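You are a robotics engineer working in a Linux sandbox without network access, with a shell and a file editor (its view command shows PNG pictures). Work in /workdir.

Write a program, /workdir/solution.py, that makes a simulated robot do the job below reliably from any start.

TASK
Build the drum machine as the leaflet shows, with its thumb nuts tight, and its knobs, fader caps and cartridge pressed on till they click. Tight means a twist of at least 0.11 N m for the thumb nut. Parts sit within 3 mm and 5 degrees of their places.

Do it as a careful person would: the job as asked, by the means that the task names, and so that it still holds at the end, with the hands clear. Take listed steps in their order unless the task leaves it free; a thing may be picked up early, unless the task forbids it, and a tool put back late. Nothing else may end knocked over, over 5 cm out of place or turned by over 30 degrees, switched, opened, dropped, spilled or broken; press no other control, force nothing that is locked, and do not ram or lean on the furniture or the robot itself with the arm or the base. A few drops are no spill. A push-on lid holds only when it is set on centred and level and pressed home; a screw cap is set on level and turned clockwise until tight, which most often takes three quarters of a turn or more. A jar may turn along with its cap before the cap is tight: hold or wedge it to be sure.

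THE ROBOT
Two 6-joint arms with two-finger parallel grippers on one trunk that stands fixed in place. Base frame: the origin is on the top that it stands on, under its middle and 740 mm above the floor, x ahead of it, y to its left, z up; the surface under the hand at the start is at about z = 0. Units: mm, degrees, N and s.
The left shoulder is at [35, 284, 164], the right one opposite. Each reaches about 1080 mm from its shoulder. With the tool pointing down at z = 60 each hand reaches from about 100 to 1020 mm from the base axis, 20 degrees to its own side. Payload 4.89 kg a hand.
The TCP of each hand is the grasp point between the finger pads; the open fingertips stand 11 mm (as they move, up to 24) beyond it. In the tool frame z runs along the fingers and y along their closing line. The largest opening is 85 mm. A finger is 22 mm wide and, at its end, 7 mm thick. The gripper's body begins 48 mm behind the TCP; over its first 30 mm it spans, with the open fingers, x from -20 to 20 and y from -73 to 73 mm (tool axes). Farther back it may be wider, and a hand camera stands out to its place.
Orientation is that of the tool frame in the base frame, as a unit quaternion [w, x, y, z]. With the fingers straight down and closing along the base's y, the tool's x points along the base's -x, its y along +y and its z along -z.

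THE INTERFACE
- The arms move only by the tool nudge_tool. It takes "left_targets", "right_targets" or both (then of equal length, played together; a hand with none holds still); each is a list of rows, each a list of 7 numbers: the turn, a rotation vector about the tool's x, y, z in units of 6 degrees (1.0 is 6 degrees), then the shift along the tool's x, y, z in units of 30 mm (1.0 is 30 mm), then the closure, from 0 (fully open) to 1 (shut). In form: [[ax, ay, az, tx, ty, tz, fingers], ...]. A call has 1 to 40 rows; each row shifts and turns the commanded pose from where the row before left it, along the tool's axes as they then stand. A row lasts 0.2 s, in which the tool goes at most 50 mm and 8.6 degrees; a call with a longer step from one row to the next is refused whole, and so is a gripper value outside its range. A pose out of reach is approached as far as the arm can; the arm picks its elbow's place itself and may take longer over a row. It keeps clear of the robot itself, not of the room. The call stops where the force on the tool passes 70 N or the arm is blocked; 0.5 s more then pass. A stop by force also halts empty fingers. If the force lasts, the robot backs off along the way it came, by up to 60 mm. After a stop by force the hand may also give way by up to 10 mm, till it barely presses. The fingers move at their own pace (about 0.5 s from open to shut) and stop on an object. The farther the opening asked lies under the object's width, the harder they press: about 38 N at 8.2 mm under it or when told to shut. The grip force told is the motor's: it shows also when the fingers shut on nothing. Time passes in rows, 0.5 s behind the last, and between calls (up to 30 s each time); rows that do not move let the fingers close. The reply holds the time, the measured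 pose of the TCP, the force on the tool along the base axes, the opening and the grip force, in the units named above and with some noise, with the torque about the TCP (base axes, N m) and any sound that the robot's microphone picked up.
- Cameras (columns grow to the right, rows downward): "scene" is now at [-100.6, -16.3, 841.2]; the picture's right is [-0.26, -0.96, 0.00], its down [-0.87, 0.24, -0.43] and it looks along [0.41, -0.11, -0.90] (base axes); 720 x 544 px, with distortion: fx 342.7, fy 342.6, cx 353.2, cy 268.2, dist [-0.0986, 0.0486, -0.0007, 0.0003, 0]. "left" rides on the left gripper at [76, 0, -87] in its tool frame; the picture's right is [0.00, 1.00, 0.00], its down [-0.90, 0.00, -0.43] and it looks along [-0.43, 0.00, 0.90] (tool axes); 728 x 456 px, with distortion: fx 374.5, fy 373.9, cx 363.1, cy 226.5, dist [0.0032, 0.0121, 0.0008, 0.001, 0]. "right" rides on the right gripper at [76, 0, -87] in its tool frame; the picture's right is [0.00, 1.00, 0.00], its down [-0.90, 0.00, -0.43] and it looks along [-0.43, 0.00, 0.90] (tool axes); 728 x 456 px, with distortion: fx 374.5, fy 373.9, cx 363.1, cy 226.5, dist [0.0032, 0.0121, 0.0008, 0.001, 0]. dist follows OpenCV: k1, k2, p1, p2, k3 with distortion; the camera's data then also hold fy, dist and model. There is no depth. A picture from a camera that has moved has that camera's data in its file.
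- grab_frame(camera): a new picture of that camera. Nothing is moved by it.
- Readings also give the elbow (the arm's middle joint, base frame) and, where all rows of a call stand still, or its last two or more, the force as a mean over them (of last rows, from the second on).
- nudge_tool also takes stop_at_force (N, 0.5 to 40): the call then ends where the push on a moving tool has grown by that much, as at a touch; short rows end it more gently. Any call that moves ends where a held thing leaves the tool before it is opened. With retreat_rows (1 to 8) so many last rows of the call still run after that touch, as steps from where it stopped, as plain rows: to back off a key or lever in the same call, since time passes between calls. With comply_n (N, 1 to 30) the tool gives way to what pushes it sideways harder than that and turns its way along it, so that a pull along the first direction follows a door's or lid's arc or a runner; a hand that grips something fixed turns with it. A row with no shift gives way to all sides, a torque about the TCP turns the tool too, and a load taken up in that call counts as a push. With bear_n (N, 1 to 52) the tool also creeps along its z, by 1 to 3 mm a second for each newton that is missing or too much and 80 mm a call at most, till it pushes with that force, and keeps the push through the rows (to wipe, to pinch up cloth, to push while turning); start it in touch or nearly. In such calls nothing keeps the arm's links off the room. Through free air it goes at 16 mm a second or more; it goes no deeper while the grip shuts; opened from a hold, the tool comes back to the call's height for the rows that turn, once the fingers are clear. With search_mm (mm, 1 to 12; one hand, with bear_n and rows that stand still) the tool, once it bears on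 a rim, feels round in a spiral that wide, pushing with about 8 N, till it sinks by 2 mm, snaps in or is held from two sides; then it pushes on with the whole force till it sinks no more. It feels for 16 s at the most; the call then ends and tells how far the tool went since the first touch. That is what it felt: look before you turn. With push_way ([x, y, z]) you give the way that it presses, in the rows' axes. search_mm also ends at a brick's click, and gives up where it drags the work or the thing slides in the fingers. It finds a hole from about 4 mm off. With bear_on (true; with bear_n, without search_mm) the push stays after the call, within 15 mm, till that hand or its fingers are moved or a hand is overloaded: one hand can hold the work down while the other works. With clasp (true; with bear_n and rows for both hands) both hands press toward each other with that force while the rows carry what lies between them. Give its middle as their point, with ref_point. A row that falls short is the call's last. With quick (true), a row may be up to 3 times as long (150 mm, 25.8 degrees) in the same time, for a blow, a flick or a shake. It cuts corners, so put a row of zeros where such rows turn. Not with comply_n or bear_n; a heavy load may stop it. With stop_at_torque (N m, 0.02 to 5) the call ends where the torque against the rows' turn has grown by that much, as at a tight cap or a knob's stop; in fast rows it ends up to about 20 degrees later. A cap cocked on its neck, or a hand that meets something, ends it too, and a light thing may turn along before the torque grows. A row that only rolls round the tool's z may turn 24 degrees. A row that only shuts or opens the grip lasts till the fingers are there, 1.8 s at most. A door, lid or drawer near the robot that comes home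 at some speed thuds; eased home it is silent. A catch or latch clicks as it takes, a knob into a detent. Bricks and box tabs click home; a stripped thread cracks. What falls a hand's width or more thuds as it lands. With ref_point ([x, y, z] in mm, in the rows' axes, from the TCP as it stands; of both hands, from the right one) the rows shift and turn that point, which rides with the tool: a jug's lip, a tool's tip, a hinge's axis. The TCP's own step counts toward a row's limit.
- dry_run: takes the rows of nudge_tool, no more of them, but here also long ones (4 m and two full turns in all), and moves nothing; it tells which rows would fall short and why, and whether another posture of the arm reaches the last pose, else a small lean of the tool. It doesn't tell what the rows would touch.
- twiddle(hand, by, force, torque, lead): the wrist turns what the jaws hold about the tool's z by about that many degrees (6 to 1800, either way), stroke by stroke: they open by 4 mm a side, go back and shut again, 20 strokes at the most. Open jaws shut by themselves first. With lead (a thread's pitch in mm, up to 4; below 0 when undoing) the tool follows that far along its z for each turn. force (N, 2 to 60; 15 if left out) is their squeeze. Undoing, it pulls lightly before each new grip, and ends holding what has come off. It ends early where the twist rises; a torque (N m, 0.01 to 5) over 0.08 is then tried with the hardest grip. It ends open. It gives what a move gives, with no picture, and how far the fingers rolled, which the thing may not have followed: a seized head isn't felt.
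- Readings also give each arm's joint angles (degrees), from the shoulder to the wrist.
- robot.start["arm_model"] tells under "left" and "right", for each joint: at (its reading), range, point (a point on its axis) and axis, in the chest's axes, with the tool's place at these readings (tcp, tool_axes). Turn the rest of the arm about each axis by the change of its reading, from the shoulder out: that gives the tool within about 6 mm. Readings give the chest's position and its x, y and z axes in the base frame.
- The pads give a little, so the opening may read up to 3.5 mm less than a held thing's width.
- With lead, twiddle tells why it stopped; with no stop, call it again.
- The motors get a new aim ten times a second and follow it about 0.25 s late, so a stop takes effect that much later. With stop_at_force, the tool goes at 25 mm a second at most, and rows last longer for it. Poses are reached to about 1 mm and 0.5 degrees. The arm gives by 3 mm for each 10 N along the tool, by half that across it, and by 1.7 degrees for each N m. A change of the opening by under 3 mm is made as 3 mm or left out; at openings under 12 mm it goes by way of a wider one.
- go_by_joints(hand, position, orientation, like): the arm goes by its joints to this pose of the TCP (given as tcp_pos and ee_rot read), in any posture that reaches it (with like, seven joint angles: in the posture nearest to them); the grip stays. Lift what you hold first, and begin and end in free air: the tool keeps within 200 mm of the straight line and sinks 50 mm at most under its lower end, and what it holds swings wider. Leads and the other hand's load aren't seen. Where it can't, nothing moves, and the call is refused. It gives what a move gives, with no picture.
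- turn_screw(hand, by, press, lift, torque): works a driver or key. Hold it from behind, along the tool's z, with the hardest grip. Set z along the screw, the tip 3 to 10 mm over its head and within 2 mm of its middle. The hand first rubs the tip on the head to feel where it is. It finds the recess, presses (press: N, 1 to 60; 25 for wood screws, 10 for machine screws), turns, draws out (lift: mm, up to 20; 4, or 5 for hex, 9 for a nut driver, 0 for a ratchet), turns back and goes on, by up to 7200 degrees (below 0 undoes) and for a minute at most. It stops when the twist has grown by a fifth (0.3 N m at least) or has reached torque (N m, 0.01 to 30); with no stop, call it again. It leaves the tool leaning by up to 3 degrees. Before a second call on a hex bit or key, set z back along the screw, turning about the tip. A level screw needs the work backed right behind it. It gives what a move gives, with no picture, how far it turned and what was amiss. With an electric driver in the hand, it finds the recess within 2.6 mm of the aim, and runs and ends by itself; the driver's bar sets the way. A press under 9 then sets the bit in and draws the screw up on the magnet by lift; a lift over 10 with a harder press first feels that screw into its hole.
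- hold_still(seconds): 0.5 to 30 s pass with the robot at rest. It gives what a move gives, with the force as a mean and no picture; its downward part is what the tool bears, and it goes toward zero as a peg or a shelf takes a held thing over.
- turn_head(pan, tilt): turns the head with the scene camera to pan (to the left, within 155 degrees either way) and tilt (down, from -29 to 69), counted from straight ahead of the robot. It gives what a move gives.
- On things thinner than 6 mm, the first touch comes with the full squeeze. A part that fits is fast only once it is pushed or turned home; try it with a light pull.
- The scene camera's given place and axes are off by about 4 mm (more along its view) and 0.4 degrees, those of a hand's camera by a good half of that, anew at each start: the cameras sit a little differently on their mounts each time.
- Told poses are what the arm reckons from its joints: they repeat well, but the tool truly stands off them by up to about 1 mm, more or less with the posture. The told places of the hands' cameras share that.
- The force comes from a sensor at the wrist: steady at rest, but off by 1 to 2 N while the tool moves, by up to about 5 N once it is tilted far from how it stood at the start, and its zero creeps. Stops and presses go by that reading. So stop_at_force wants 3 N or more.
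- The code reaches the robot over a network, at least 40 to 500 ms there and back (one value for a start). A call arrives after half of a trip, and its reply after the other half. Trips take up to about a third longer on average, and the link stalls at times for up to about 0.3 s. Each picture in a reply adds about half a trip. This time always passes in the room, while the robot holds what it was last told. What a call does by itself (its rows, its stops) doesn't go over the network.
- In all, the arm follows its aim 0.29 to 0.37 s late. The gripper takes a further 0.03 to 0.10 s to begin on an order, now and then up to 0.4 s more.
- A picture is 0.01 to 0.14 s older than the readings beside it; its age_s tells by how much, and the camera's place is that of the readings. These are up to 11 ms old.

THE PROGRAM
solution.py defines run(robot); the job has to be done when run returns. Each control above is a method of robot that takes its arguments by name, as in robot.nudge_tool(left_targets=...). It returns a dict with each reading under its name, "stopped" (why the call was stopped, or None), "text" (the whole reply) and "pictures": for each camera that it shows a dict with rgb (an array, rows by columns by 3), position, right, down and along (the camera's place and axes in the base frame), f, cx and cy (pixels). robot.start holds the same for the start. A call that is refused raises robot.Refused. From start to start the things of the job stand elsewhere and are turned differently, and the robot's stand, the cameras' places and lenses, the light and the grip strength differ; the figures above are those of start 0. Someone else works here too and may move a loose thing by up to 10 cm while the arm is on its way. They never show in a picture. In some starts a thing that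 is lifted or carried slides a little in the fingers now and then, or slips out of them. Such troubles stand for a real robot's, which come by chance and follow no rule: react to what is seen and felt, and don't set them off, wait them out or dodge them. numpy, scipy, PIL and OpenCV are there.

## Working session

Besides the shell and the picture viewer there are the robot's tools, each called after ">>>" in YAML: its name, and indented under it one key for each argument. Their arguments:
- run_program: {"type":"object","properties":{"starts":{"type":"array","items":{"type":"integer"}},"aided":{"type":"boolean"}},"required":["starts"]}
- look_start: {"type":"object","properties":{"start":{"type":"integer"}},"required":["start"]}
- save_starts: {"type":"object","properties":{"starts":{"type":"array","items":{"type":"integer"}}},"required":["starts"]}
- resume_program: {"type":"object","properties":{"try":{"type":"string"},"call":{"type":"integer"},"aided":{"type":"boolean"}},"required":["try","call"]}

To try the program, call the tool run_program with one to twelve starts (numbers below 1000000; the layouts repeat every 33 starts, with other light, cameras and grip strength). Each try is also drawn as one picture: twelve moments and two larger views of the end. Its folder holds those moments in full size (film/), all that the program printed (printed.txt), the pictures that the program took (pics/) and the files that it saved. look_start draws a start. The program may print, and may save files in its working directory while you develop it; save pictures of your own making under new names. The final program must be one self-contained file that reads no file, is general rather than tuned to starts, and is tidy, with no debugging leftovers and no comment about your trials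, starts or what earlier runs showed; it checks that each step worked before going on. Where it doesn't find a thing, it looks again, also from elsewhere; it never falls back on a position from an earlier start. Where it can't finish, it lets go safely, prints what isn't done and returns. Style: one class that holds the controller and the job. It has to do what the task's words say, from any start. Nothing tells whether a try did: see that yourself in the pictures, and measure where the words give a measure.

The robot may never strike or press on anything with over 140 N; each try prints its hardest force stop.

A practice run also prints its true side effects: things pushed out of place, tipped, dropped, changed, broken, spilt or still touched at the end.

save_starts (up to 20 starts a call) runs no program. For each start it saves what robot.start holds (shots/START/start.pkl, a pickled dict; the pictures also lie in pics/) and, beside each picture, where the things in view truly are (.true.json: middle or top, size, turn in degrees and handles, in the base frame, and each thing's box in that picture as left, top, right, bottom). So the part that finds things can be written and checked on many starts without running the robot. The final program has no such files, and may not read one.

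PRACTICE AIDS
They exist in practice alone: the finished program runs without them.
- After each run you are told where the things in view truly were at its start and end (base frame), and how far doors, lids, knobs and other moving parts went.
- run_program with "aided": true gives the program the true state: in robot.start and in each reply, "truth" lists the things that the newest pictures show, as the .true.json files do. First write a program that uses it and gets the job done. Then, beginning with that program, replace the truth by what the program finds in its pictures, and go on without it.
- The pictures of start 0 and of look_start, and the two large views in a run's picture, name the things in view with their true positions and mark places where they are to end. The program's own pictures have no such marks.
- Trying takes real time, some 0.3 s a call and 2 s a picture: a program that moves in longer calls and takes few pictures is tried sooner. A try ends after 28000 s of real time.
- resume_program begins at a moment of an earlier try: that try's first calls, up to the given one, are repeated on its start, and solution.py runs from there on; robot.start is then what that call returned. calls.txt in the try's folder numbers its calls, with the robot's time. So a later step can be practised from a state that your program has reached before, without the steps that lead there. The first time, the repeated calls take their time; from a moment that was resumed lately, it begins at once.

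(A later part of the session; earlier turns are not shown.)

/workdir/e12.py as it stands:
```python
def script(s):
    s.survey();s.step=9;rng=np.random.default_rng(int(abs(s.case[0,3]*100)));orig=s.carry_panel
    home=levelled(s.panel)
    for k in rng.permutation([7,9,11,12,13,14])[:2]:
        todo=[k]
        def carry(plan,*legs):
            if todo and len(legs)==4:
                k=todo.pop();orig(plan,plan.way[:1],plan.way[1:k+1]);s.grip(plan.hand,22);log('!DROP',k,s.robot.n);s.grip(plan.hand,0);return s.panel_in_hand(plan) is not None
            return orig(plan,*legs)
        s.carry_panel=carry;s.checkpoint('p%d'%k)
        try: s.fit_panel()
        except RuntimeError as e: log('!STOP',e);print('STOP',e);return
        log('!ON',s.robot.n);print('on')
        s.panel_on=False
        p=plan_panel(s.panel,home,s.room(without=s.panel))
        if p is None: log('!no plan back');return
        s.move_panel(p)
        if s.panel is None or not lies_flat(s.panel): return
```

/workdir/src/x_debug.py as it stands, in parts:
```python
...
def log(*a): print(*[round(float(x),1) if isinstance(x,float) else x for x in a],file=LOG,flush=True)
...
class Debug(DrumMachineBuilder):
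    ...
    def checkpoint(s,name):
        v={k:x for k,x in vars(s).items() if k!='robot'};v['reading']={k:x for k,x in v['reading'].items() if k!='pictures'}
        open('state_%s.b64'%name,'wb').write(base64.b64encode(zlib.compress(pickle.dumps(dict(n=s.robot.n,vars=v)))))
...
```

>>> run_program:
  starts: [20,1,3,11,13,22,25,30]
  aided: true

```text
start 20: the program crashed; ended at 77 s after 32 calls; force stops 0; side effects: none; picture: runs/044_start20/film.png
truly, at the start (base frame, mm): drum machine case middle [313.0, -200.0, 25.0], turned -90.0 degrees; red pad middle [349.0, 168.0, 15.0], turned -136.0 degrees; red pad middle [187.0, -91.0, 15.0], turned -11.0 degrees; yellow pad middle [235.0, 9.0, 15.0], turned -10.0 degrees; yellow pad middle [45.0, 204.0, 15.0], turned -84.0 degrees; green pad middle [605.0, 107.0, 15.0], turned 162.0 degrees; green pad middle [474.0, -219.0, 15.0], turned -138.0 degrees; blue pad middle [249.0, 124.0, 15.0], turned -52.0 degrees; blue pad middle [164.0, 64.0, 15.0], turned 39.0 degrees; top panel middle [262.0, -564.0, 18.0], turned 92.0 degrees; thumb nut middle [445.0, 92.0, 8.0], turned -57.0 degrees; thumb nut middle [520.0, 179.0, 8.0], turned 144.0 degrees; thumb nut middle [349.0, 38.0, 8.0], turned 24.0 degrees; thumb nut middle [189.0, 0.0, 8.0], turned -13.0 degrees; red knob middle [133.0, -37.0, 9.0], turned -25.0 degrees; yellow knob middle [140.0, -217.0, 9.0], turned -158.0 degrees
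truly, at the end (base frame, mm): drum machine case middle [313.0, -200.0, 25.0], turned -90.0 degrees; red pad middle [349.0, 168.0, 15.0], turned -136.0 degrees; red pad middle [187.0, -91.0, 15.0], turned -11.0 degrees; yellow pad middle [235.0, 9.0, 15.0], turned -10.0 degrees; yellow pad middle [45.0, 204.0, 15.0], turned -84.0 degrees; green pad middle [605.0, 107.0, 15.0], turned 162.0 degrees; green pad middle [474.0, -219.0, 15.0], turned -138.0 degrees; blue pad middle [249.0, 124.0, 15.0], turned -52.0 degrees; blue pad middle [164.0, 64.0, 15.0], turned 39.0 degrees; top panel middle [262.0, -564.0, 18.0], turned 92.0 degrees; thumb nut middle [445.0, 92.0, 8.0], turned -57.0 degrees; thumb nut middle [520.0, 179.0, 8.0], turned 144.0 degrees; thumb nut middle [349.0, 38.0, 8.0], turned 24.0 degrees; thumb nut middle [189.0, 0.0, 8.0], turned -13.0 degrees; red knob middle [133.0, -37.0, 9.0], turned -25.0 degrees; yellow knob middle [140.0, -217.0, 9.0], turned -158.0 degrees
CRASH
Traceback (most recent call last):
  File "solution.py", line 2054, in run
    s.step+=1;s.checkpoint('last');log('END #%d t=%.0f'%(s.robot.n,s.reading['clock']))
              ~~~~~~~~~~~~^^^^^^^^
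  File "solution.py", line 1979, in checkpoint
    open('state_%s.b64'%name,'wb').write(base64.b64encode(zlib.compress(pickle.dumps(dict(n=s.robot.n,vars=v)))))
                                                                        ~~~~~~~~~~~~^^^^^^^^^^^^^^^^^^^^^^^^^^
AttributeError: Can't get local object 'script.<locals>.carry'

start 1: the program crashed; ended at 78 s after 32 calls; force stops 0; side effects: none; picture: runs/044_start1/film.png
truly, at the start (base frame, mm): drum machine case middle [299.0, -229.0, 25.0], turned -91.0 degrees; red pad middle [268.0, 73.0, 15.0], turned 44.0 degrees; red pad middle [613.0, 90.0, 15.0], turned 93.0 degrees; yellow pad middle [172.0, -189.0, 15.0], turned 67.0 degrees; yellow pad middle [347.0, 129.0, 15.0], turned 62.0 degrees; green pad middle [408.0, 37.0, 15.0], turned 64.0 degrees; green pad middle [111.0, -160.0, 15.0], turned 173.0 degrees; blue pad middle [128.0, -72.0, 15.0], turned -74.0 degrees; blue pad middle [446.0, 154.0, 15.0], turned -75.0 degrees; top panel middle [301.0, -537.0, 18.0], turned 24.0 degrees; thumb nut middle [248.0, 207.0, 8.0], turned 102.0 degrees; thumb nut middle [537.0, 81.0, 8.0], turned 166.0 degrees; thumb nut middle [395.0, -37.0, 8.0], turned -42.0 degrees; thumb nut middle [327.0, 21.0, 8.0], turned -2.0 degrees; red knob middle [486.0, -20.0, 9.0], turned 43.0 degrees; yellow knob middle [215.0, -5.0, 9.0], turned 158.0 degrees
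truly, at the end (base frame, mm): drum machine case middle [299.0, -229.0, 25.0], turned -91.0 degrees; red pad middle [268.0, 73.0, 15.0], turned 44.0 degrees; red pad middle [613.0, 90.0, 15.0], turned 93.0 degrees; yellow pad middle [172.0, -189.0, 15.0], turned 67.0 degrees; yellow pad middle [347.0, 129.0, 15.0], turned 62.0 degrees; green pad middle [408.0, 37.0, 15.0], turned 64.0 degrees; green pad middle [111.0, -160.0, 15.0], turned 173.0 degrees; blue pad middle [128.0, -72.0, 15.0], turned -74.0 degrees; blue pad middle [446.0, 154.0, 15.0], turned -75.0 degrees; top panel middle [301.0, -537.0, 18.0], turned 24.0 degrees; thumb nut middle [248.0, 207.0, 8.0], turned 102.0 degrees; thumb nut middle [537.0, 81.0, 8.0], turned 166.0 degrees; thumb nut middle [395.0, -37.0, 8.0], turned -42.0 degrees; thumb nut middle [327.0, 21.0, 8.0], turned -2.0 degrees; red knob middle [486.0, -20.0, 9.0], turned 43.0 degrees; yellow knob middle [215.0, -5.0, 9.0], turned 158.0 degrees
CRASH
Traceback (most recent call last):
  File "solution.py", line 2054, in run
    s.step+=1;s.checkpoint('last');log('END #%d t=%.0f'%(s.robot.n,s.reading['clock']))
              ~~~~~~~~~~~~^^^^^^^^
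  File "solution.py", line 1979, in checkpoint
    open('state_%s.b64'%name,'wb').write(base64.b64encode(zlib.compress(pickle.dumps(dict(n=s.robot.n,vars=v)))))
                                                                        ~~~~~~~~~~~~^^^^^^^^^^^^^^^^^^^^^^^^^^
AttributeError: Can't get local object 'script.<locals>.carry'

start 3: the program crashed; ended at 80 s after 33 calls; force stops 0; side effects: none; picture: runs/044_start3/film.png
truly, at the start (base frame, mm): drum machine case middle [313.0, -100.0, 25.0], turned -90.0 degrees; red pad middle [83.0, 139.0, 15.0], turned -63.0 degrees; red pad middle [290.0, 144.0, 15.0], turned -115.0 degrees; yellow pad middle [291.0, 201.0, 15.0], turned -86.0 degrees; yellow pad middle [377.0, 152.0, 15.0], turned -50.0 degrees; green pad middle [148.0, 217.0, 15.0], turned 28.0 degrees; green pad middle [244.0, 312.0, 15.0], turned 70.0 degrees; blue pad middle [456.0, 300.0, 15.0], turned -104.0 degrees; blue pad middle [531.0, 155.0, 15.0], turned 169.0 degrees; top panel middle [267.0, -469.0, 18.0], turned -105.0 degrees; thumb nut middle [493.0, -53.0, 8.0], turned 119.0 degrees; thumb nut middle [577.0, 231.0, 8.0], turned 163.0 degrees; thumb nut middle [219.0, 174.0, 8.0], turned -37.0 degrees; thumb nut middle [154.0, 136.0, 8.0], turned 99.0 degrees; red knob middle [474.0, 111.0, 9.0], turned 49.0 degrees; yellow knob middle [180.0, -76.0, 9.0], turned 121.0 degrees
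truly, at the end (base frame, mm): drum machine case middle [313.0, -100.0, 25.0], turned -90.0 degrees; red pad middle [83.0, 139.0, 15.0], turned -63.0 degrees; red pad middle [290.0, 144.0, 15.0], turned -115.0 degrees; yellow pad middle [291.0, 201.0, 15.0], turned -86.0 degrees; yellow pad middle [377.0, 152.0, 15.0], turned -50.0 degrees; green pad middle [148.0, 217.0, 15.0], turned 28.0 degrees; green pad middle [244.0, 312.0, 15.0], turned 70.0 degrees; blue pad middle [456.0, 300.0, 15.0], turned -104.0 degrees; blue pad middle [531.0, 155.0, 15.0], turned 169.0 degrees; top panel middle [267.0, -469.0, 18.0], turned -105.0 degrees; thumb nut middle [493.0, -53.0, 8.0], turned 119.0 degrees; thumb nut middle [577.0, 231.0, 8.0], turned 163.0 degrees; thumb nut middle [219.0, 174.0, 8.0], turned -37.0 degrees; thumb nut middle [154.0, 136.0, 8.0], turned 99.0 degrees; red knob middle [474.0, 111.0, 9.0], turned 49.0 degrees; yellow knob middle [180.0, -76.0, 9.0], turned 121.0 degrees
CRASH
Traceback (most recent call last):
  File "solution.py", line 2054, in run
    s.step+=1;s.checkpoint('last');log('END #%d t=%.0f'%(s.robot.n,s.reading['clock']))
              ~~~~~~~~~~~~^^^^^^^^
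  File "solution.py", line 1979, in checkpoint
    open('state_%s.b64'%name,'wb').write(base64.b64encode(zlib.compress(pickle.dumps(dict(n=s.robot.n,vars=v)))))
                                                                        ~~~~~~~~~~~~^^^^^^^^^^^^^^^^^^^^^^^^^^
AttributeError: Can't get local object 'script.<locals>.carry'

start 11: the program crashed; ended at 84 s after 33 calls; force stops 0; side effects: none; picture: runs/044_start11/film.png
truly, at the start (base frame, mm): drum machine case middle [313.0, -300.0, 25.0], turned -90.0 degrees; red pad middle [475.0, -11.0, 15.0], turned -153.0 degrees; red pad middle [292.0, 18.0, 15.0], turned -97.0 degrees; yellow pad middle [411.0, -46.0, 15.0], turned -2.0 degrees; yellow pad middle [137.0, 133.0, 15.0], turned -5.0 degrees; green pad middle [82.0, -209.0, 15.0], turned 44.0 degrees; green pad middle [141.0, -255.0, 15.0], turned -22.0 degrees; blue pad middle [103.0, 35.0, 15.0], turned 51.0 degrees; blue pad middle [397.0, 119.0, 15.0], turned 156.0 degrees; thumb nut middle [447.0, -297.0, 8.0], turned 68.0 degrees; thumb nut middle [348.0, -32.0, 8.0], turned 111.0 degrees; thumb nut middle [568.0, 32.0, 8.0], turned -62.0 degrees; red knob middle [270.0, -72.0, 9.0], turned 69.0 degrees; yellow knob middle [444.0, -240.0, 9.0], turned 37.0 degrees; green knob middle [326.0, -90.0, 9.0], turned 22.0 degrees; blue knob middle [262.0, 114.0, 9.0], turned 23.0 degrees
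truly, at the end (base frame, mm): drum machine case middle [313.0, -300.0, 25.0], turned -90.0 degrees; red pad middle [475.0, -11.0, 15.0], turned -153.0 degrees; red pad middle [292.0, 18.0, 15.0], turned -97.0 degrees; yellow pad middle [411.0, -46.0, 15.0], turned -2.0 degrees; yellow pad middle [137.0, 133.0, 15.0], turned -5.0 degrees; green pad middle [82.0, -209.0, 15.0], turned 44.0 degrees; green pad middle [141.0, -255.0, 15.0], turned -22.0 degrees; blue pad middle [103.0, 35.0, 15.0], turned 51.0 degrees; blue pad middle [397.0, 119.0, 15.0], turned 156.0 degrees; top panel middle [196.0, -640.0, 18.0], turned 96.0 degrees; thumb nut middle [163.0, -317.0, 8.0], turned -70.0 degrees; thumb nut middle [447.0, -297.0, 8.0], turned 68.0 degrees; thumb nut middle [348.0, -32.0, 8.0], turned 111.0 degrees; thumb nut middle [568.0, 32.0, 8.0], turned -62.0 degrees; red knob middle [270.0, -72.0, 9.0], turned 69.0 degrees; yellow knob middle [444.0, -240.0, 9.0], turned 37.0 degrees
CRASH
Traceback (most recent call last):
  File "solution.py", line 2054, in run
    s.step+=1;s.checkpoint('last');log('END #%d t=%.0f'%(s.robot.n,s.reading['clock']))
              ~~~~~~~~~~~~^^^^^^^^
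  File "solution.py", line 1979, in checkpoint
    open('state_%s.b64'%name,'wb').write(base64.b64encode(zlib.compress(pickle.dumps(dict(n=s.robot.n,vars=v)))))
                                                                        ~~~~~~~~~~~~^^^^^^^^^^^^^^^^^^^^^^^^^^
AttributeError: Can't get local object 'script.<locals>.carry'

start 13: the program crashed; ended at 76 s after 32 calls; force stops 0; side effects: none; picture: runs/044_start13/film.png
truly, at the start (base frame, mm): drum machine case middle [306.0, -269.0, 25.0], turned -92.0 degrees; red pad middle [366.0, -61.0, 15.0], turned -7.0 degrees; red pad middle [173.0, 164.0, 15.0], turned 90.0 degrees; yellow pad middle [455.0, -49.0, 15.0], turned 13.0 degrees; yellow pad middle [399.0, 111.0, 15.0], turned -101.0 degrees; green pad middle [146.0, -95.0, 15.0], turned -136.0 degrees; green pad middle [449.0, -258.0, 15.0], turned 135.0 degrees; blue pad middle [487.0, -133.0, 15.0], turned -110.0 degrees; blue pad middle [539.0, 45.0, 15.0], turned 143.0 degrees; top panel middle [110.0, -708.0, 18.0], turned -90.0 degrees; thumb nut middle [121.0, -173.0, 8.0], turned 169.0 degrees; thumb nut middle [107.0, -34.0, 8.0], turned -130.0 degrees; thumb nut middle [156.0, -8.0, 8.0], turned 166.0 degrees; thumb nut middle [214.0, -19.0, 8.0], turned -19.0 degrees; red knob middle [603.0, -26.0, 9.0], turned 77.0 degrees; yellow knob middle [284.0, -69.0, 9.0], turned -176.0 degrees
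truly, at the end (base frame, mm): drum machine case middle [306.0, -269.0, 25.0], turned -92.0 degrees; red pad middle [366.0, -61.0, 15.0], turned -7.0 degrees; red pad middle [173.0, 164.0, 15.0], turned 90.0 degrees; yellow pad middle [455.0, -49.0, 15.0], turned 13.0 degrees; yellow pad middle [399.0, 111.0, 15.0], turned -101.0 degrees; green pad middle [146.0, -95.0, 15.0], turned -136.0 degrees; green pad middle [449.0, -258.0, 15.0], turned 135.0 degrees; blue pad middle [487.0, -133.0, 15.0], turned -110.0 degrees; blue pad middle [539.0, 45.0, 15.0], turned 143.0 degrees; top panel middle [110.0, -708.0, 18.0], turned -90.0 degrees; thumb nut middle [121.0, -173.0, 8.0], turned 169.0 degrees; thumb nut middle [107.0, -34.0, 8.0], turned -130.0 degrees; thumb nut middle [156.0, -8.0, 8.0], turned 166.0 degrees; thumb nut middle [214.0, -19.0, 8.0], turned -19.0 degrees; red knob middle [603.0, -26.0, 9.0], turned 77.0 degrees; yellow knob middle [284.0, -69.0, 9.0], turned -176.0 degrees
CRASH
Traceback (most recent call last):
  File "solution.py", line 2054, in run
    s.step+=1;s.checkpoint('last');log('END #%d t=%.0f'%(s.robot.n,s.reading['clock']))
              ~~~~~~~~~~~~^^^^^^^^
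  File "solution.py", line 1979, in checkpoint
    open('state_%s.b64'%name,'wb').write(base64.b64encode(zlib.compress(pickle.dumps(dict(n=s.robot.n,vars=v)))))
                                                                        ~~~~~~~~~~~~^^^^^^^^^^^^^^^^^^^^^^^^^^
AttributeError: Can't get local object 'script.<locals>.carry'

start 22: the program crashed; ended at 75 s after 32 calls; force stops 0; side effects: none; picture: runs/044_start22/film.png
truly, at the start (base frame, mm): drum machine case middle [318.0, -215.0, 25.0], turned -90.0 degrees; red pad middle [99.0, 234.0, 15.0], turned 149.0 degrees; red pad middle [139.0, -85.0, 15.0], turned 1.0 degrees; yellow pad middle [98.0, 139.0, 15.0], turned 67.0 degrees; yellow pad middle [423.0, 58.0, 15.0], turned 80.0 degrees; green pad middle [389.0, 222.0, 15.0], turned 23.0 degrees; green pad middle [327.0, 37.0, 15.0], turned -51.0 degrees; blue pad middle [575.0, 184.0, 15.0], turned -123.0 degrees; blue pad middle [304.0, 219.0, 15.0], turned 171.0 degrees; top panel middle [337.0, -585.0, 18.0], turned -42.0 degrees; thumb nut middle [495.0, -56.0, 8.0], turned -143.0 degrees; thumb nut middle [86.0, -89.0, 8.0], turned 81.0 degrees; thumb nut middle [414.0, -4.0, 8.0], turned 8.0 degrees; thumb nut middle [235.0, 176.0, 8.0], turned 48.0 degrees; red knob middle [435.0, -187.0, 9.0], turned 59.0 degrees; yellow knob middle [510.0, 167.0, 9.0], turned 48.0 degrees
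truly, at the end (base frame, mm): drum machine case middle [318.0, -215.0, 25.0], turned -90.0 degrees; red pad middle [99.0, 234.0, 15.0], turned 149.0 degrees; red pad middle [139.0, -85.0, 15.0], turned 1.0 degrees; yellow pad middle [98.0, 139.0, 15.0], turned 67.0 degrees; yellow pad middle [423.0, 58.0, 15.0], turned 80.0 degrees; green pad middle [389.0, 222.0, 15.0], turned 23.0 degrees; green pad middle [327.0, 37.0, 15.0], turned -51.0 degrees; blue pad middle [575.0, 184.0, 15.0], turned -123.0 degrees; blue pad middle [304.0, 219.0, 15.0], turned 171.0 degrees; top panel middle [337.0, -585.0, 18.0], turned -42.0 degrees; thumb nut middle [495.0, -56.0, 8.0], turned -143.0 degrees; thumb nut middle [86.0, -89.0, 8.0], turned 81.0 degrees; thumb nut middle [414.0, -4.0, 8.0], turned 8.0 degrees; thumb nut middle [235.0, 176.0, 8.0], turned 48.0 degrees; red knob middle [435.0, -187.0, 9.0], turned 59.0 degrees; yellow knob middle [510.0, 167.0, 9.0], turned 48.0 degrees
CRASH
Traceback (most recent call last):
  File "solution.py", line 2054, in run
    s.step+=1;s.checkpoint('last');log('END #%d t=%.0f'%(s.robot.n,s.reading['clock']))
              ~~~~~~~~~~~~^^^^^^^^
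  File "solution.py", line 1979, in checkpoint
    open('state_%s.b64'%name,'wb').write(base64.b64encode(zlib.compress(pickle.dumps(dict(n=s.robot.n,vars=v)))))
                                                                        ~~~~~~~~~~~~^^^^^^^^^^^^^^^^^^^^^^^^^^
AttributeError: Can't get local object 'script.<locals>.carry'

start 25: the program crashed; ended at 77 s after 32 calls; force stops 0; side effects: none; picture: runs/044_start25/film.png
truly, at the start (base frame, mm): drum machine case middle [307.0, -220.0, 25.0], turned -85.0 degrees; red pad middle [398.0, 203.0, 15.0], turned 155.0 degrees; red pad middle [324.0, 155.0, 15.0], turned -180.0 degrees; yellow pad middle [114.0, -252.0, 15.0], turned 15.0 degrees; yellow pad middle [59.0, 98.0, 15.0], turned -162.0 degrees; green pad middle [80.0, 31.0, 15.0], turned -168.0 degrees; green pad middle [70.0, -85.0, 15.0], turned 100.0 degrees; blue pad middle [243.0, 164.0, 15.0], turned 71.0 degrees; blue pad middle [498.0, 9.0, 15.0], turned -80.0 degrees; top panel middle [328.0, -622.0, 18.0], turned 23.0 degrees; thumb nut middle [451.0, -94.0, 8.0], turned 2.0 degrees; thumb nut middle [392.0, 103.0, 8.0], turned 41.0 degrees; thumb nut middle [203.0, 41.0, 8.0], turned -107.0 degrees; thumb nut middle [432.0, 43.0, 8.0], turned -70.0 degrees; red knob middle [361.0, 11.0, 9.0], turned -22.0 degrees; yellow knob middle [130.0, -122.0, 9.0], turned 37.0 degrees
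truly, at the end (base frame, mm): drum machine case middle [307.0, -220.0, 25.0], turned -85.0 degrees; red pad middle [398.0, 203.0, 15.0], turned 155.0 degrees; red pad middle [324.0, 155.0, 15.0], turned -180.0 degrees; yellow pad middle [114.0, -252.0, 15.0], turned 15.0 degrees; yellow pad middle [59.0, 98.0, 15.0], turned -162.0 degrees; green pad middle [80.0, 31.0, 15.0], turned -168.0 degrees; green pad middle [70.0, -85.0, 15.0], turned 100.0 degrees; blue pad middle [243.0, 164.0, 15.0], turned 71.0 degrees; blue pad middle [498.0, 9.0, 15.0], turned -80.0 degrees; top panel middle [328.0, -622.0, 18.0], turned 23.0 degrees; thumb nut middle [451.0, -94.0, 8.0], turned 2.0 degrees; thumb nut middle [392.0, 103.0, 8.0], turned 41.0 degrees; thumb nut middle [203.0, 41.0, 8.0], turned -107.0 degrees; thumb nut middle [432.0, 43.0, 8.0], turned -70.0 degrees; red knob middle [361.0, 11.0, 9.0], turned -22.0 degrees; yellow knob middle [130.0, -122.0, 9.0], turned 37.0 degrees
CRASH
Traceback (most recent call last):
  File "solution.py", line 2054, in run
    s.step+=1;s.checkpoint('last');log('END #%d t=%.0f'%(s.robot.n,s.reading['clock']))
              ~~~~~~~~~~~~^^^^^^^^
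  File "solution.py", line 1979, in checkpoint
    open('state_%s.b64'%name,'wb').write(base64.b64encode(zlib.compress(pickle.dumps(dict(n=s.robot.n,vars=v)))))
                                                                        ~~~~~~~~~~~~^^^^^^^^^^^^^^^^^^^^^^^^^^
AttributeError: Can't get local object 'script.<locals>.carry'

start 30: the program crashed; ended at 89 s after 32 calls; force stops 0; side effects: none; picture: runs/044_start30/film.png
truly, at the start (base frame, mm): drum machine case middle [313.0, -300.0, 25.0], turned -90.0 degrees; red pad middle [333.0, -69.0, 15.0], turned -19.0 degrees; red pad middle [413.0, -78.0, 15.0], turned -118.0 degrees; yellow pad middle [27.0, -123.0, 15.0], turned -64.0 degrees; yellow pad middle [576.0, 82.0, 15.0], turned -123.0 degrees; green pad middle [456.0, -195.0, 15.0], turned -43.0 degrees; green pad middle [355.0, 10.0, 15.0], turned 136.0 degrees; blue pad middle [161.0, 138.0, 15.0], turned 88.0 degrees; top panel middle [378.0, -713.0, 18.0], turned -35.0 degrees; thumb nut middle [282.0, 60.0, 8.0], turned 140.0 degrees; thumb nut middle [149.0, -203.0, 8.0], turned -43.0 degrees; thumb nut middle [429.0, 11.0, 8.0], turned 105.0 degrees; thumb nut middle [377.0, 71.0, 8.0], turned 24.0 degrees; red knob middle [465.0, -134.0, 9.0], turned 3.0 degrees; yellow knob middle [167.0, -149.0, 9.0], turned -54.0 degrees; green knob middle [535.0, -54.0, 9.0], turned -141.0 degrees
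truly, at the end (base frame, mm): drum machine case middle [313.0, -300.0, 25.0], turned -90.0 degrees; red pad middle [333.0, -69.0, 15.0], turned -19.0 degrees; red pad middle [413.0, -78.0, 15.0], turned -118.0 degrees; yellow pad middle [27.0, -123.0, 15.0], turned -64.0 degrees; yellow pad middle [576.0, 82.0, 15.0], turned -123.0 degrees; green pad middle [456.0, -195.0, 15.0], turned -43.0 degrees; green pad middle [355.0, 10.0, 15.0], turned 136.0 degrees; blue pad middle [161.0, 138.0, 15.0], turned 88.0 degrees; blue pad middle [137.0, -281.0, 15.0], turned -11.0 degrees; top panel middle [378.0, -713.0, 18.0], turned -35.0 degrees; thumb nut middle [282.0, 60.0, 8.0], turned 140.0 degrees; thumb nut middle [149.0, -203.0, 8.0], turned -43.0 degrees; thumb nut middle [429.0, 11.0, 8.0], turned 105.0 degrees; thumb nut middle [377.0, 71.0, 8.0], turned 24.0 degrees; red knob middle [465.0, -134.0, 9.0], turned 3.0 degrees; yellow knob middle [167.0, -149.0, 9.0], turned -54.0 degrees
CRASH
Traceback (most recent call last):
  File "solution.py", line 2054, in run
    s.step+=1;s.checkpoint('last');log('END #%d t=%.0f'%(s.robot.n,s.reading['clock']))
              ~~~~~~~~~~~~^^^^^^^^
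  File "solution.py", line 1979, in checkpoint
    open('state_%s.b64'%name,'wb').write(base64.b64encode(zlib.compress(pickle.dumps(dict(n=s.robot.n,vars=v)))))
                                                                        ~~~~~~~~~~~~^^^^^^^^^^^^^^^^^^^^^^^^^^
AttributeError: Can't get local object 'script.<locals>.carry'
```

```bash
cd /workdir; for d in runs/044_*; do echo "## $d"; grep -E '^ *!|END|^ panel|leave_p' $d/log.txt | sed -e 's/array//g' -e 's/  */ /g' | cut -c1-160 | awk '/!scout/{n++;next} {if(n)print "   scouts",n;n=0;print}' | head -24; done
```

```text
## runs/044_start1
 !CRASH Traceback (most recent call last):
## runs/044_start11
 !CRASH Traceback (most recent call last):
## runs/044_start13
 !CRASH Traceback (most recent call last):
## runs/044_start20
 !CRASH Traceback (most recent call last):
## runs/044_start22
 !CRASH Traceback (most recent call last):
## runs/044_start25
 !CRASH Traceback (most recent call last):
## runs/044_start3
 !CRASH Traceback (most recent call last):
## runs/044_start30
 !CRASH Traceback (most recent call last):
```

```bash
cd /workdir && sed -i "s/for k,x in vars(s).items() if k!='robot'}/for k,x in vars(s).items() if k!='robot' and not callable(x)}/" src/x_debug.py && ./build.sh dev - 99 e12.py && grep -c "not callable" solution.py && cat > pchk.sh <<'E'
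#!/bin/bash
for d in runs/$1_*; do echo "## $d"; grep -E '^ *!|END|^ panel|leave_p' $d/log.txt | sed -e 's/array//g' -e 's/  */ /g' -e 's/ cost \([0-9]*\) .*/ cost \1/' | cut -c1-${2:-150} | awk '/!scout/{n++;next} {if(n)print "   scouts",n;n=0;print}' | head -${3:-22}; done
E
chmod +x pchk.sh
```

```text
1
```

>>> run_program:
  starts: [20,1,3,11,22,25]
  aided: true

```text
start 20: the program ran to its end; ended at 844 s after 339 calls; force stops 0; side effects: none; picture: runs/045_start20/film.png
truly, at the start (base frame, mm): drum machine case middle [313.0, -200.0, 25.0], turned -90.0 degrees; red pad middle [349.0, 168.0, 15.0], turned -136.0 degrees; red pad middle [187.0, -91.0, 15.0], turned -11.0 degrees; yellow pad middle [235.0, 9.0, 15.0], turned -10.0 degrees; yellow pad middle [45.0, 204.0, 15.0], turned -84.0 degrees; green pad middle [605.0, 107.0, 15.0], turned 162.0 degrees; green pad middle [474.0, -219.0, 15.0], turned -138.0 degrees; blue pad middle [249.0, 124.0, 15.0], turned -52.0 degrees; blue pad middle [164.0, 64.0, 15.0], turned 39.0 degrees; top panel middle [262.0, -564.0, 18.0], turned 92.0 degrees; thumb nut middle [445.0, 92.0, 8.0], turned -57.0 degrees; thumb nut middle [520.0, 179.0, 8.0], turned 144.0 degrees; thumb nut middle [349.0, 38.0, 8.0], turned 24.0 degrees; thumb nut middle [189.0, 0.0, 8.0], turned -13.0 degrees; red knob middle [133.0, -37.0, 9.0], turned -25.0 degrees; yellow knob middle [140.0, -217.0, 9.0], turned -158.0 degrees
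truly, at the end (base frame, mm): drum machine case middle [313.0, -200.0, 25.0], turned -90.0 degrees; red pad middle [349.0, 168.0, 15.0], turned -136.0 degrees; red pad middle [187.0, -91.0, 15.0], turned -11.0 degrees; yellow pad middle [235.0, 9.0, 15.0], turned -10.0 degrees; yellow pad middle [45.0, 204.0, 15.0], turned -84.0 degrees; green pad middle [605.0, 107.0, 15.0], turned 162.0 degrees; green pad middle [474.0, -219.0, 15.0], turned -138.0 degrees; blue pad middle [249.0, 124.0, 15.0], turned -52.0 degrees; blue pad middle [164.0, 64.0, 15.0], turned 39.0 degrees; top panel middle [260.0, -564.0, 18.0], turned 91.0 degrees; thumb nut middle [445.0, 92.0, 8.0], turned -57.0 degrees; thumb nut middle [349.0, 38.0, 8.0], turned 24.0 degrees; thumb nut middle [189.0, 0.0, 8.0], turned -13.0 degrees; red knob middle [133.0, -37.0, 9.0], turned -25.0 degrees; yellow knob middle [140.0, -217.0, 9.0], turned -158.0 degrees; green knob middle [467.0, -11.0, 9.0], turned -33.0 degrees
on
on

start 1: the program ran to its end; ended at 520 s after 241 calls; force stops 0; side effects: none; picture: runs/045_start1/film.png
truly, at the start (base frame, mm): drum machine case middle [299.0, -229.0, 25.0], turned -91.0 degrees; red pad middle [268.0, 73.0, 15.0], turned 44.0 degrees; red pad middle [613.0, 90.0, 15.0], turned 93.0 degrees; yellow pad middle [172.0, -189.0, 15.0], turned 67.0 degrees; yellow pad middle [347.0, 129.0, 15.0], turned 62.0 degrees; green pad middle [408.0, 37.0, 15.0], turned 64.0 degrees; green pad middle [111.0, -160.0, 15.0], turned 173.0 degrees; blue pad middle [128.0, -72.0, 15.0], turned -74.0 degrees; blue pad middle [446.0, 154.0, 15.0], turned -75.0 degrees; top panel middle [301.0, -537.0, 18.0], turned 24.0 degrees; thumb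 nut middle [248.0, 207.0, 8.0], turned 102.0 degrees; thumb nut middle [537.0, 81.0, 8.0], turned 166.0 degrees; thumb nut middle [395.0, -37.0, 8.0], turned -42.0 degrees; thumb nut middle [327.0, 21.0, 8.0], turned -2.0 degrees; red knob middle [486.0, -20.0, 9.0], turned 43.0 degrees; yellow knob middle [215.0, -5.0, 9.0], turned 158.0 degrees
truly, at the end (base frame, mm): drum machine case middle [299.0, -231.0, 25.0], turned -91.0 degrees; red pad middle [268.0, 73.0, 15.0], turned 44.0 degrees; red pad middle [613.0, 90.0, 15.0], turned 93.0 degrees; yellow pad middle [172.0, -189.0, 15.0], turned 67.0 degrees; yellow pad middle [347.0, 129.0, 15.0], turned 62.0 degrees; green pad middle [408.0, 37.0, 15.0], turned 64.0 degrees; green pad middle [111.0, -160.0, 15.0], turned 173.0 degrees; blue pad middle [128.0, -72.0, 15.0], turned -74.0 degrees; blue pad middle [446.0, 154.0, 15.0], turned -75.0 degrees; top panel middle [304.0, -536.0, 18.0], turned 24.0 degrees; thumb nut middle [248.0, 207.0, 8.0], turned 102.0 degrees; thumb nut middle [537.0, 81.0, 8.0], turned 166.0 degrees; thumb nut middle [395.0, -37.0, 8.0], turned -42.0 degrees; thumb nut middle [327.0, 21.0, 8.0], turned -2.0 degrees; red knob middle [486.0, -20.0, 9.0], turned 43.0 degrees; yellow knob middle [215.0, -5.0, 9.0], turned 158.0 degrees
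on
on

start 3: the program ran to its end; ended at 554 s after 282 calls; force stops 0; side effects: none; picture: runs/045_start3/film.png
truly, at the start (base frame, mm): drum machine case middle [313.0, -100.0, 25.0], turned -90.0 degrees; red pad middle [83.0, 139.0, 15.0], turned -63.0 degrees; red pad middle [290.0, 144.0, 15.0], turned -115.0 degrees; yellow pad middle [291.0, 201.0, 15.0], turned -86.0 degrees; yellow pad middle [377.0, 152.0, 15.0], turned -50.0 degrees; green pad middle [148.0, 217.0, 15.0], turned 28.0 degrees; green pad middle [244.0, 312.0, 15.0], turned 70.0 degrees; blue pad middle [456.0, 300.0, 15.0], turned -104.0 degrees; blue pad middle [531.0, 155.0, 15.0], turned 169.0 degrees; top panel middle [267.0, -469.0, 18.0], turned -105.0 degrees; thumb nut middle [493.0, -53.0, 8.0], turned 119.0 degrees; thumb nut middle [577.0, 231.0, 8.0], turned 163.0 degrees; thumb nut middle [219.0, 174.0, 8.0], turned -37.0 degrees; thumb nut middle [154.0, 136.0, 8.0], turned 99.0 degrees; red knob middle [474.0, 111.0, 9.0], turned 49.0 degrees; yellow knob middle [180.0, -76.0, 9.0], turned 121.0 degrees
truly, at the end (base frame, mm): drum machine case middle [313.0, -100.0, 25.0], turned -90.0 degrees; red pad middle [83.0, 139.0, 15.0], turned -63.0 degrees; red pad middle [290.0, 144.0, 15.0], turned -115.0 degrees; yellow pad middle [291.0, 201.0, 15.0], turned -86.0 degrees; yellow pad middle [377.0, 152.0, 15.0], turned -50.0 degrees; green pad middle [148.0, 217.0, 15.0], turned 28.0 degrees; green pad middle [244.0, 312.0, 15.0], turned 70.0 degrees; blue pad middle [456.0, 300.0, 15.0], turned -104.0 degrees; blue pad middle [531.0, 155.0, 15.0], turned 169.0 degrees; top panel middle [268.0, -469.0, 18.0], turned -105.0 degrees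; thumb nut middle [493.0, -53.0, 8.0], turned 119.0 degrees; thumb nut middle [577.0, 231.0, 8.0], turned 163.0 degrees; thumb nut middle [219.0, 174.0, 8.0], turned -37.0 degrees; thumb nut middle [154.0, 136.0, 8.0], turned 99.0 degrees; red knob middle [474.0, 111.0, 9.0], turned 49.0 degrees; yellow knob middle [180.0, -76.0, 9.0], turned 121.0 degrees
on
on

start 11: the program ran to its end; ended at 768 s after 310 calls; force stops 0; side effects: none; picture: runs/045_start11/film.png
truly, at the start (base frame, mm): drum machine case middle [313.0, -300.0, 25.0], turned -90.0 degrees; red pad middle [475.0, -11.0, 15.0], turned -153.0 degrees; red pad middle [292.0, 18.0, 15.0], turned -97.0 degrees; yellow pad middle [411.0, -46.0, 15.0], turned -2.0 degrees; yellow pad middle [137.0, 133.0, 15.0], turned -5.0 degrees; green pad middle [82.0, -209.0, 15.0], turned 44.0 degrees; green pad middle [141.0, -255.0, 15.0], turned -22.0 degrees; blue pad middle [103.0, 35.0, 15.0], turned 51.0 degrees; blue pad middle [397.0, 119.0, 15.0], turned 156.0 degrees; thumb nut middle [447.0, -297.0, 8.0], turned 68.0 degrees; thumb nut middle [348.0, -32.0, 8.0], turned 111.0 degrees; thumb nut middle [568.0, 32.0, 8.0], turned -62.0 degrees; red knob middle [270.0, -72.0, 9.0], turned 69.0 degrees; yellow knob middle [444.0, -240.0, 9.0], turned 37.0 degrees; green knob middle [326.0, -90.0, 9.0], turned 22.0 degrees; blue knob middle [262.0, 114.0, 9.0], turned 23.0 degrees
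truly, at the end (base frame, mm): drum machine case middle [313.0, -299.0, 25.0], turned -90.0 degrees; red pad middle [475.0, -11.0, 15.0], turned -153.0 degrees; red pad middle [292.0, 18.0, 15.0], turned -97.0 degrees; yellow pad middle [411.0, -46.0, 15.0], turned -2.0 degrees; yellow pad middle [137.0, 133.0, 15.0], turned -5.0 degrees; green pad middle [82.0, -209.0, 15.0], turned 44.0 degrees; green pad middle [141.0, -255.0, 15.0], turned -22.0 degrees; blue pad middle [103.0, 35.0, 15.0], turned 51.0 degrees; blue pad middle [397.0, 119.0, 15.0], turned 156.0 degrees; top panel middle [221.0, -631.0, 18.0], turned 83.0 degrees; thumb nut middle [163.0, -317.0, 8.0], turned -70.0 degrees; thumb nut middle [447.0, -297.0, 8.0], turned 68.0 degrees; thumb nut middle [348.0, -32.0, 8.0], turned 111.0 degrees; thumb nut middle [568.0, 32.0, 8.0], turned -62.0 degrees; red knob middle [270.0, -72.0, 9.0], turned 69.0 degrees; yellow knob middle [444.0, -240.0, 9.0], turned 37.0 degrees
on
on

start 22: the program ran to its end; ended at 415 s after 212 calls; force stops 0; side effects: none; picture: runs/045_start22/film.png
truly, at the start (base frame, mm): drum machine case middle [318.0, -215.0, 25.0], turned -90.0 degrees; red pad middle [99.0, 234.0, 15.0], turned 149.0 degrees; red pad middle [139.0, -85.0, 15.0], turned 1.0 degrees; yellow pad middle [98.0, 139.0, 15.0], turned 67.0 degrees; yellow pad middle [423.0, 58.0, 15.0], turned 80.0 degrees; green pad middle [389.0, 222.0, 15.0], turned 23.0 degrees; green pad middle [327.0, 37.0, 15.0], turned -51.0 degrees; blue pad middle [575.0, 184.0, 15.0], turned -123.0 degrees; blue pad middle [304.0, 219.0, 15.0], turned 171.0 degrees; top panel middle [337.0, -585.0, 18.0], turned -42.0 degrees; thumb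 nut middle [495.0, -56.0, 8.0], turned -143.0 degrees; thumb nut middle [86.0, -89.0, 8.0], turned 81.0 degrees; thumb nut middle [414.0, -4.0, 8.0], turned 8.0 degrees; thumb nut middle [235.0, 176.0, 8.0], turned 48.0 degrees; red knob middle [435.0, -187.0, 9.0], turned 59.0 degrees; yellow knob middle [510.0, 167.0, 9.0], turned 48.0 degrees
truly, at the end (base frame, mm): drum machine case middle [318.0, -217.0, 25.0], turned -90.0 degrees; red pad middle [99.0, 234.0, 15.0], turned 149.0 degrees; red pad middle [139.0, -85.0, 15.0], turned 1.0 degrees; yellow pad middle [98.0, 139.0, 15.0], turned 67.0 degrees; yellow pad middle [423.0, 58.0, 15.0], turned 80.0 degrees; green pad middle [389.0, 222.0, 15.0], turned 23.0 degrees; green pad middle [327.0, 37.0, 15.0], turned -51.0 degrees; blue pad middle [575.0, 184.0, 15.0], turned -123.0 degrees; blue pad middle [304.0, 219.0, 15.0], turned 171.0 degrees; top panel middle [318.0, -217.0, 52.0], turned -90.0 degrees; thumb nut middle [495.0, -56.0, 8.0], turned -143.0 degrees; thumb nut middle [86.0, -89.0, 8.0], turned 81.0 degrees; thumb nut middle [414.0, -4.0, 8.0], turned 8.0 degrees; thumb nut middle [235.0, 176.0, 8.0], turned 48.0 degrees; red knob middle [435.0, -187.0, 9.0], turned 59.0 degrees; yellow knob middle [510.0, 167.0, 9.0], turned 48.0 degrees
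on
on

start 25: the program ran to its end; ended at 426 s after 208 calls; force stops 0; side effects: none; picture: runs/045_start25/film.png
truly, at the start (base frame, mm): drum machine case middle [307.0, -220.0, 25.0], turned -85.0 degrees; red pad middle [398.0, 203.0, 15.0], turned 155.0 degrees; red pad middle [324.0, 155.0, 15.0], turned -180.0 degrees; yellow pad middle [114.0, -252.0, 15.0], turned 15.0 degrees; yellow pad middle [59.0, 98.0, 15.0], turned -162.0 degrees; green pad middle [80.0, 31.0, 15.0], turned -168.0 degrees; green pad middle [70.0, -85.0, 15.0], turned 100.0 degrees; blue pad middle [243.0, 164.0, 15.0], turned 71.0 degrees; blue pad middle [498.0, 9.0, 15.0], turned -80.0 degrees; top panel middle [328.0, -622.0, 18.0], turned 23.0 degrees; thumb nut middle [451.0, -94.0, 8.0], turned 2.0 degrees; thumb nut middle [392.0, 103.0, 8.0], turned 41.0 degrees; thumb nut middle [203.0, 41.0, 8.0], turned -107.0 degrees; thumb nut middle [432.0, 43.0, 8.0], turned -70.0 degrees; red knob middle [361.0, 11.0, 9.0], turned -22.0 degrees; yellow knob middle [130.0, -122.0, 9.0], turned 37.0 degrees
truly, at the end (base frame, mm): drum machine case middle [307.0, -220.0, 25.0], turned -85.0 degrees; red pad middle [398.0, 203.0, 15.0], turned 155.0 degrees; red pad middle [324.0, 155.0, 15.0], turned -180.0 degrees; yellow pad middle [114.0, -252.0, 15.0], turned 15.0 degrees; yellow pad middle [59.0, 98.0, 15.0], turned -162.0 degrees; green pad middle [80.0, 31.0, 15.0], turned -168.0 degrees; green pad middle [70.0, -85.0, 15.0], turned 100.0 degrees; blue pad middle [243.0, 164.0, 15.0], turned 71.0 degrees; blue pad middle [498.0, 9.0, 15.0], turned -80.0 degrees; top panel middle [329.0, -622.0, 18.0], turned 24.0 degrees; thumb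 nut middle [451.0, -94.0, 8.0], turned 2.0 degrees; thumb nut middle [392.0, 103.0, 8.0], turned 41.0 degrees; thumb nut middle [203.0, 41.0, 8.0], turned -107.0 degrees; thumb nut middle [432.0, 43.0, 8.0], turned -70.0 degrees; red knob middle [361.0, 11.0, 9.0], turned -22.0 degrees; yellow knob middle [130.0, -122.0, 9.0], turned 37.0 degrees
on
on
```

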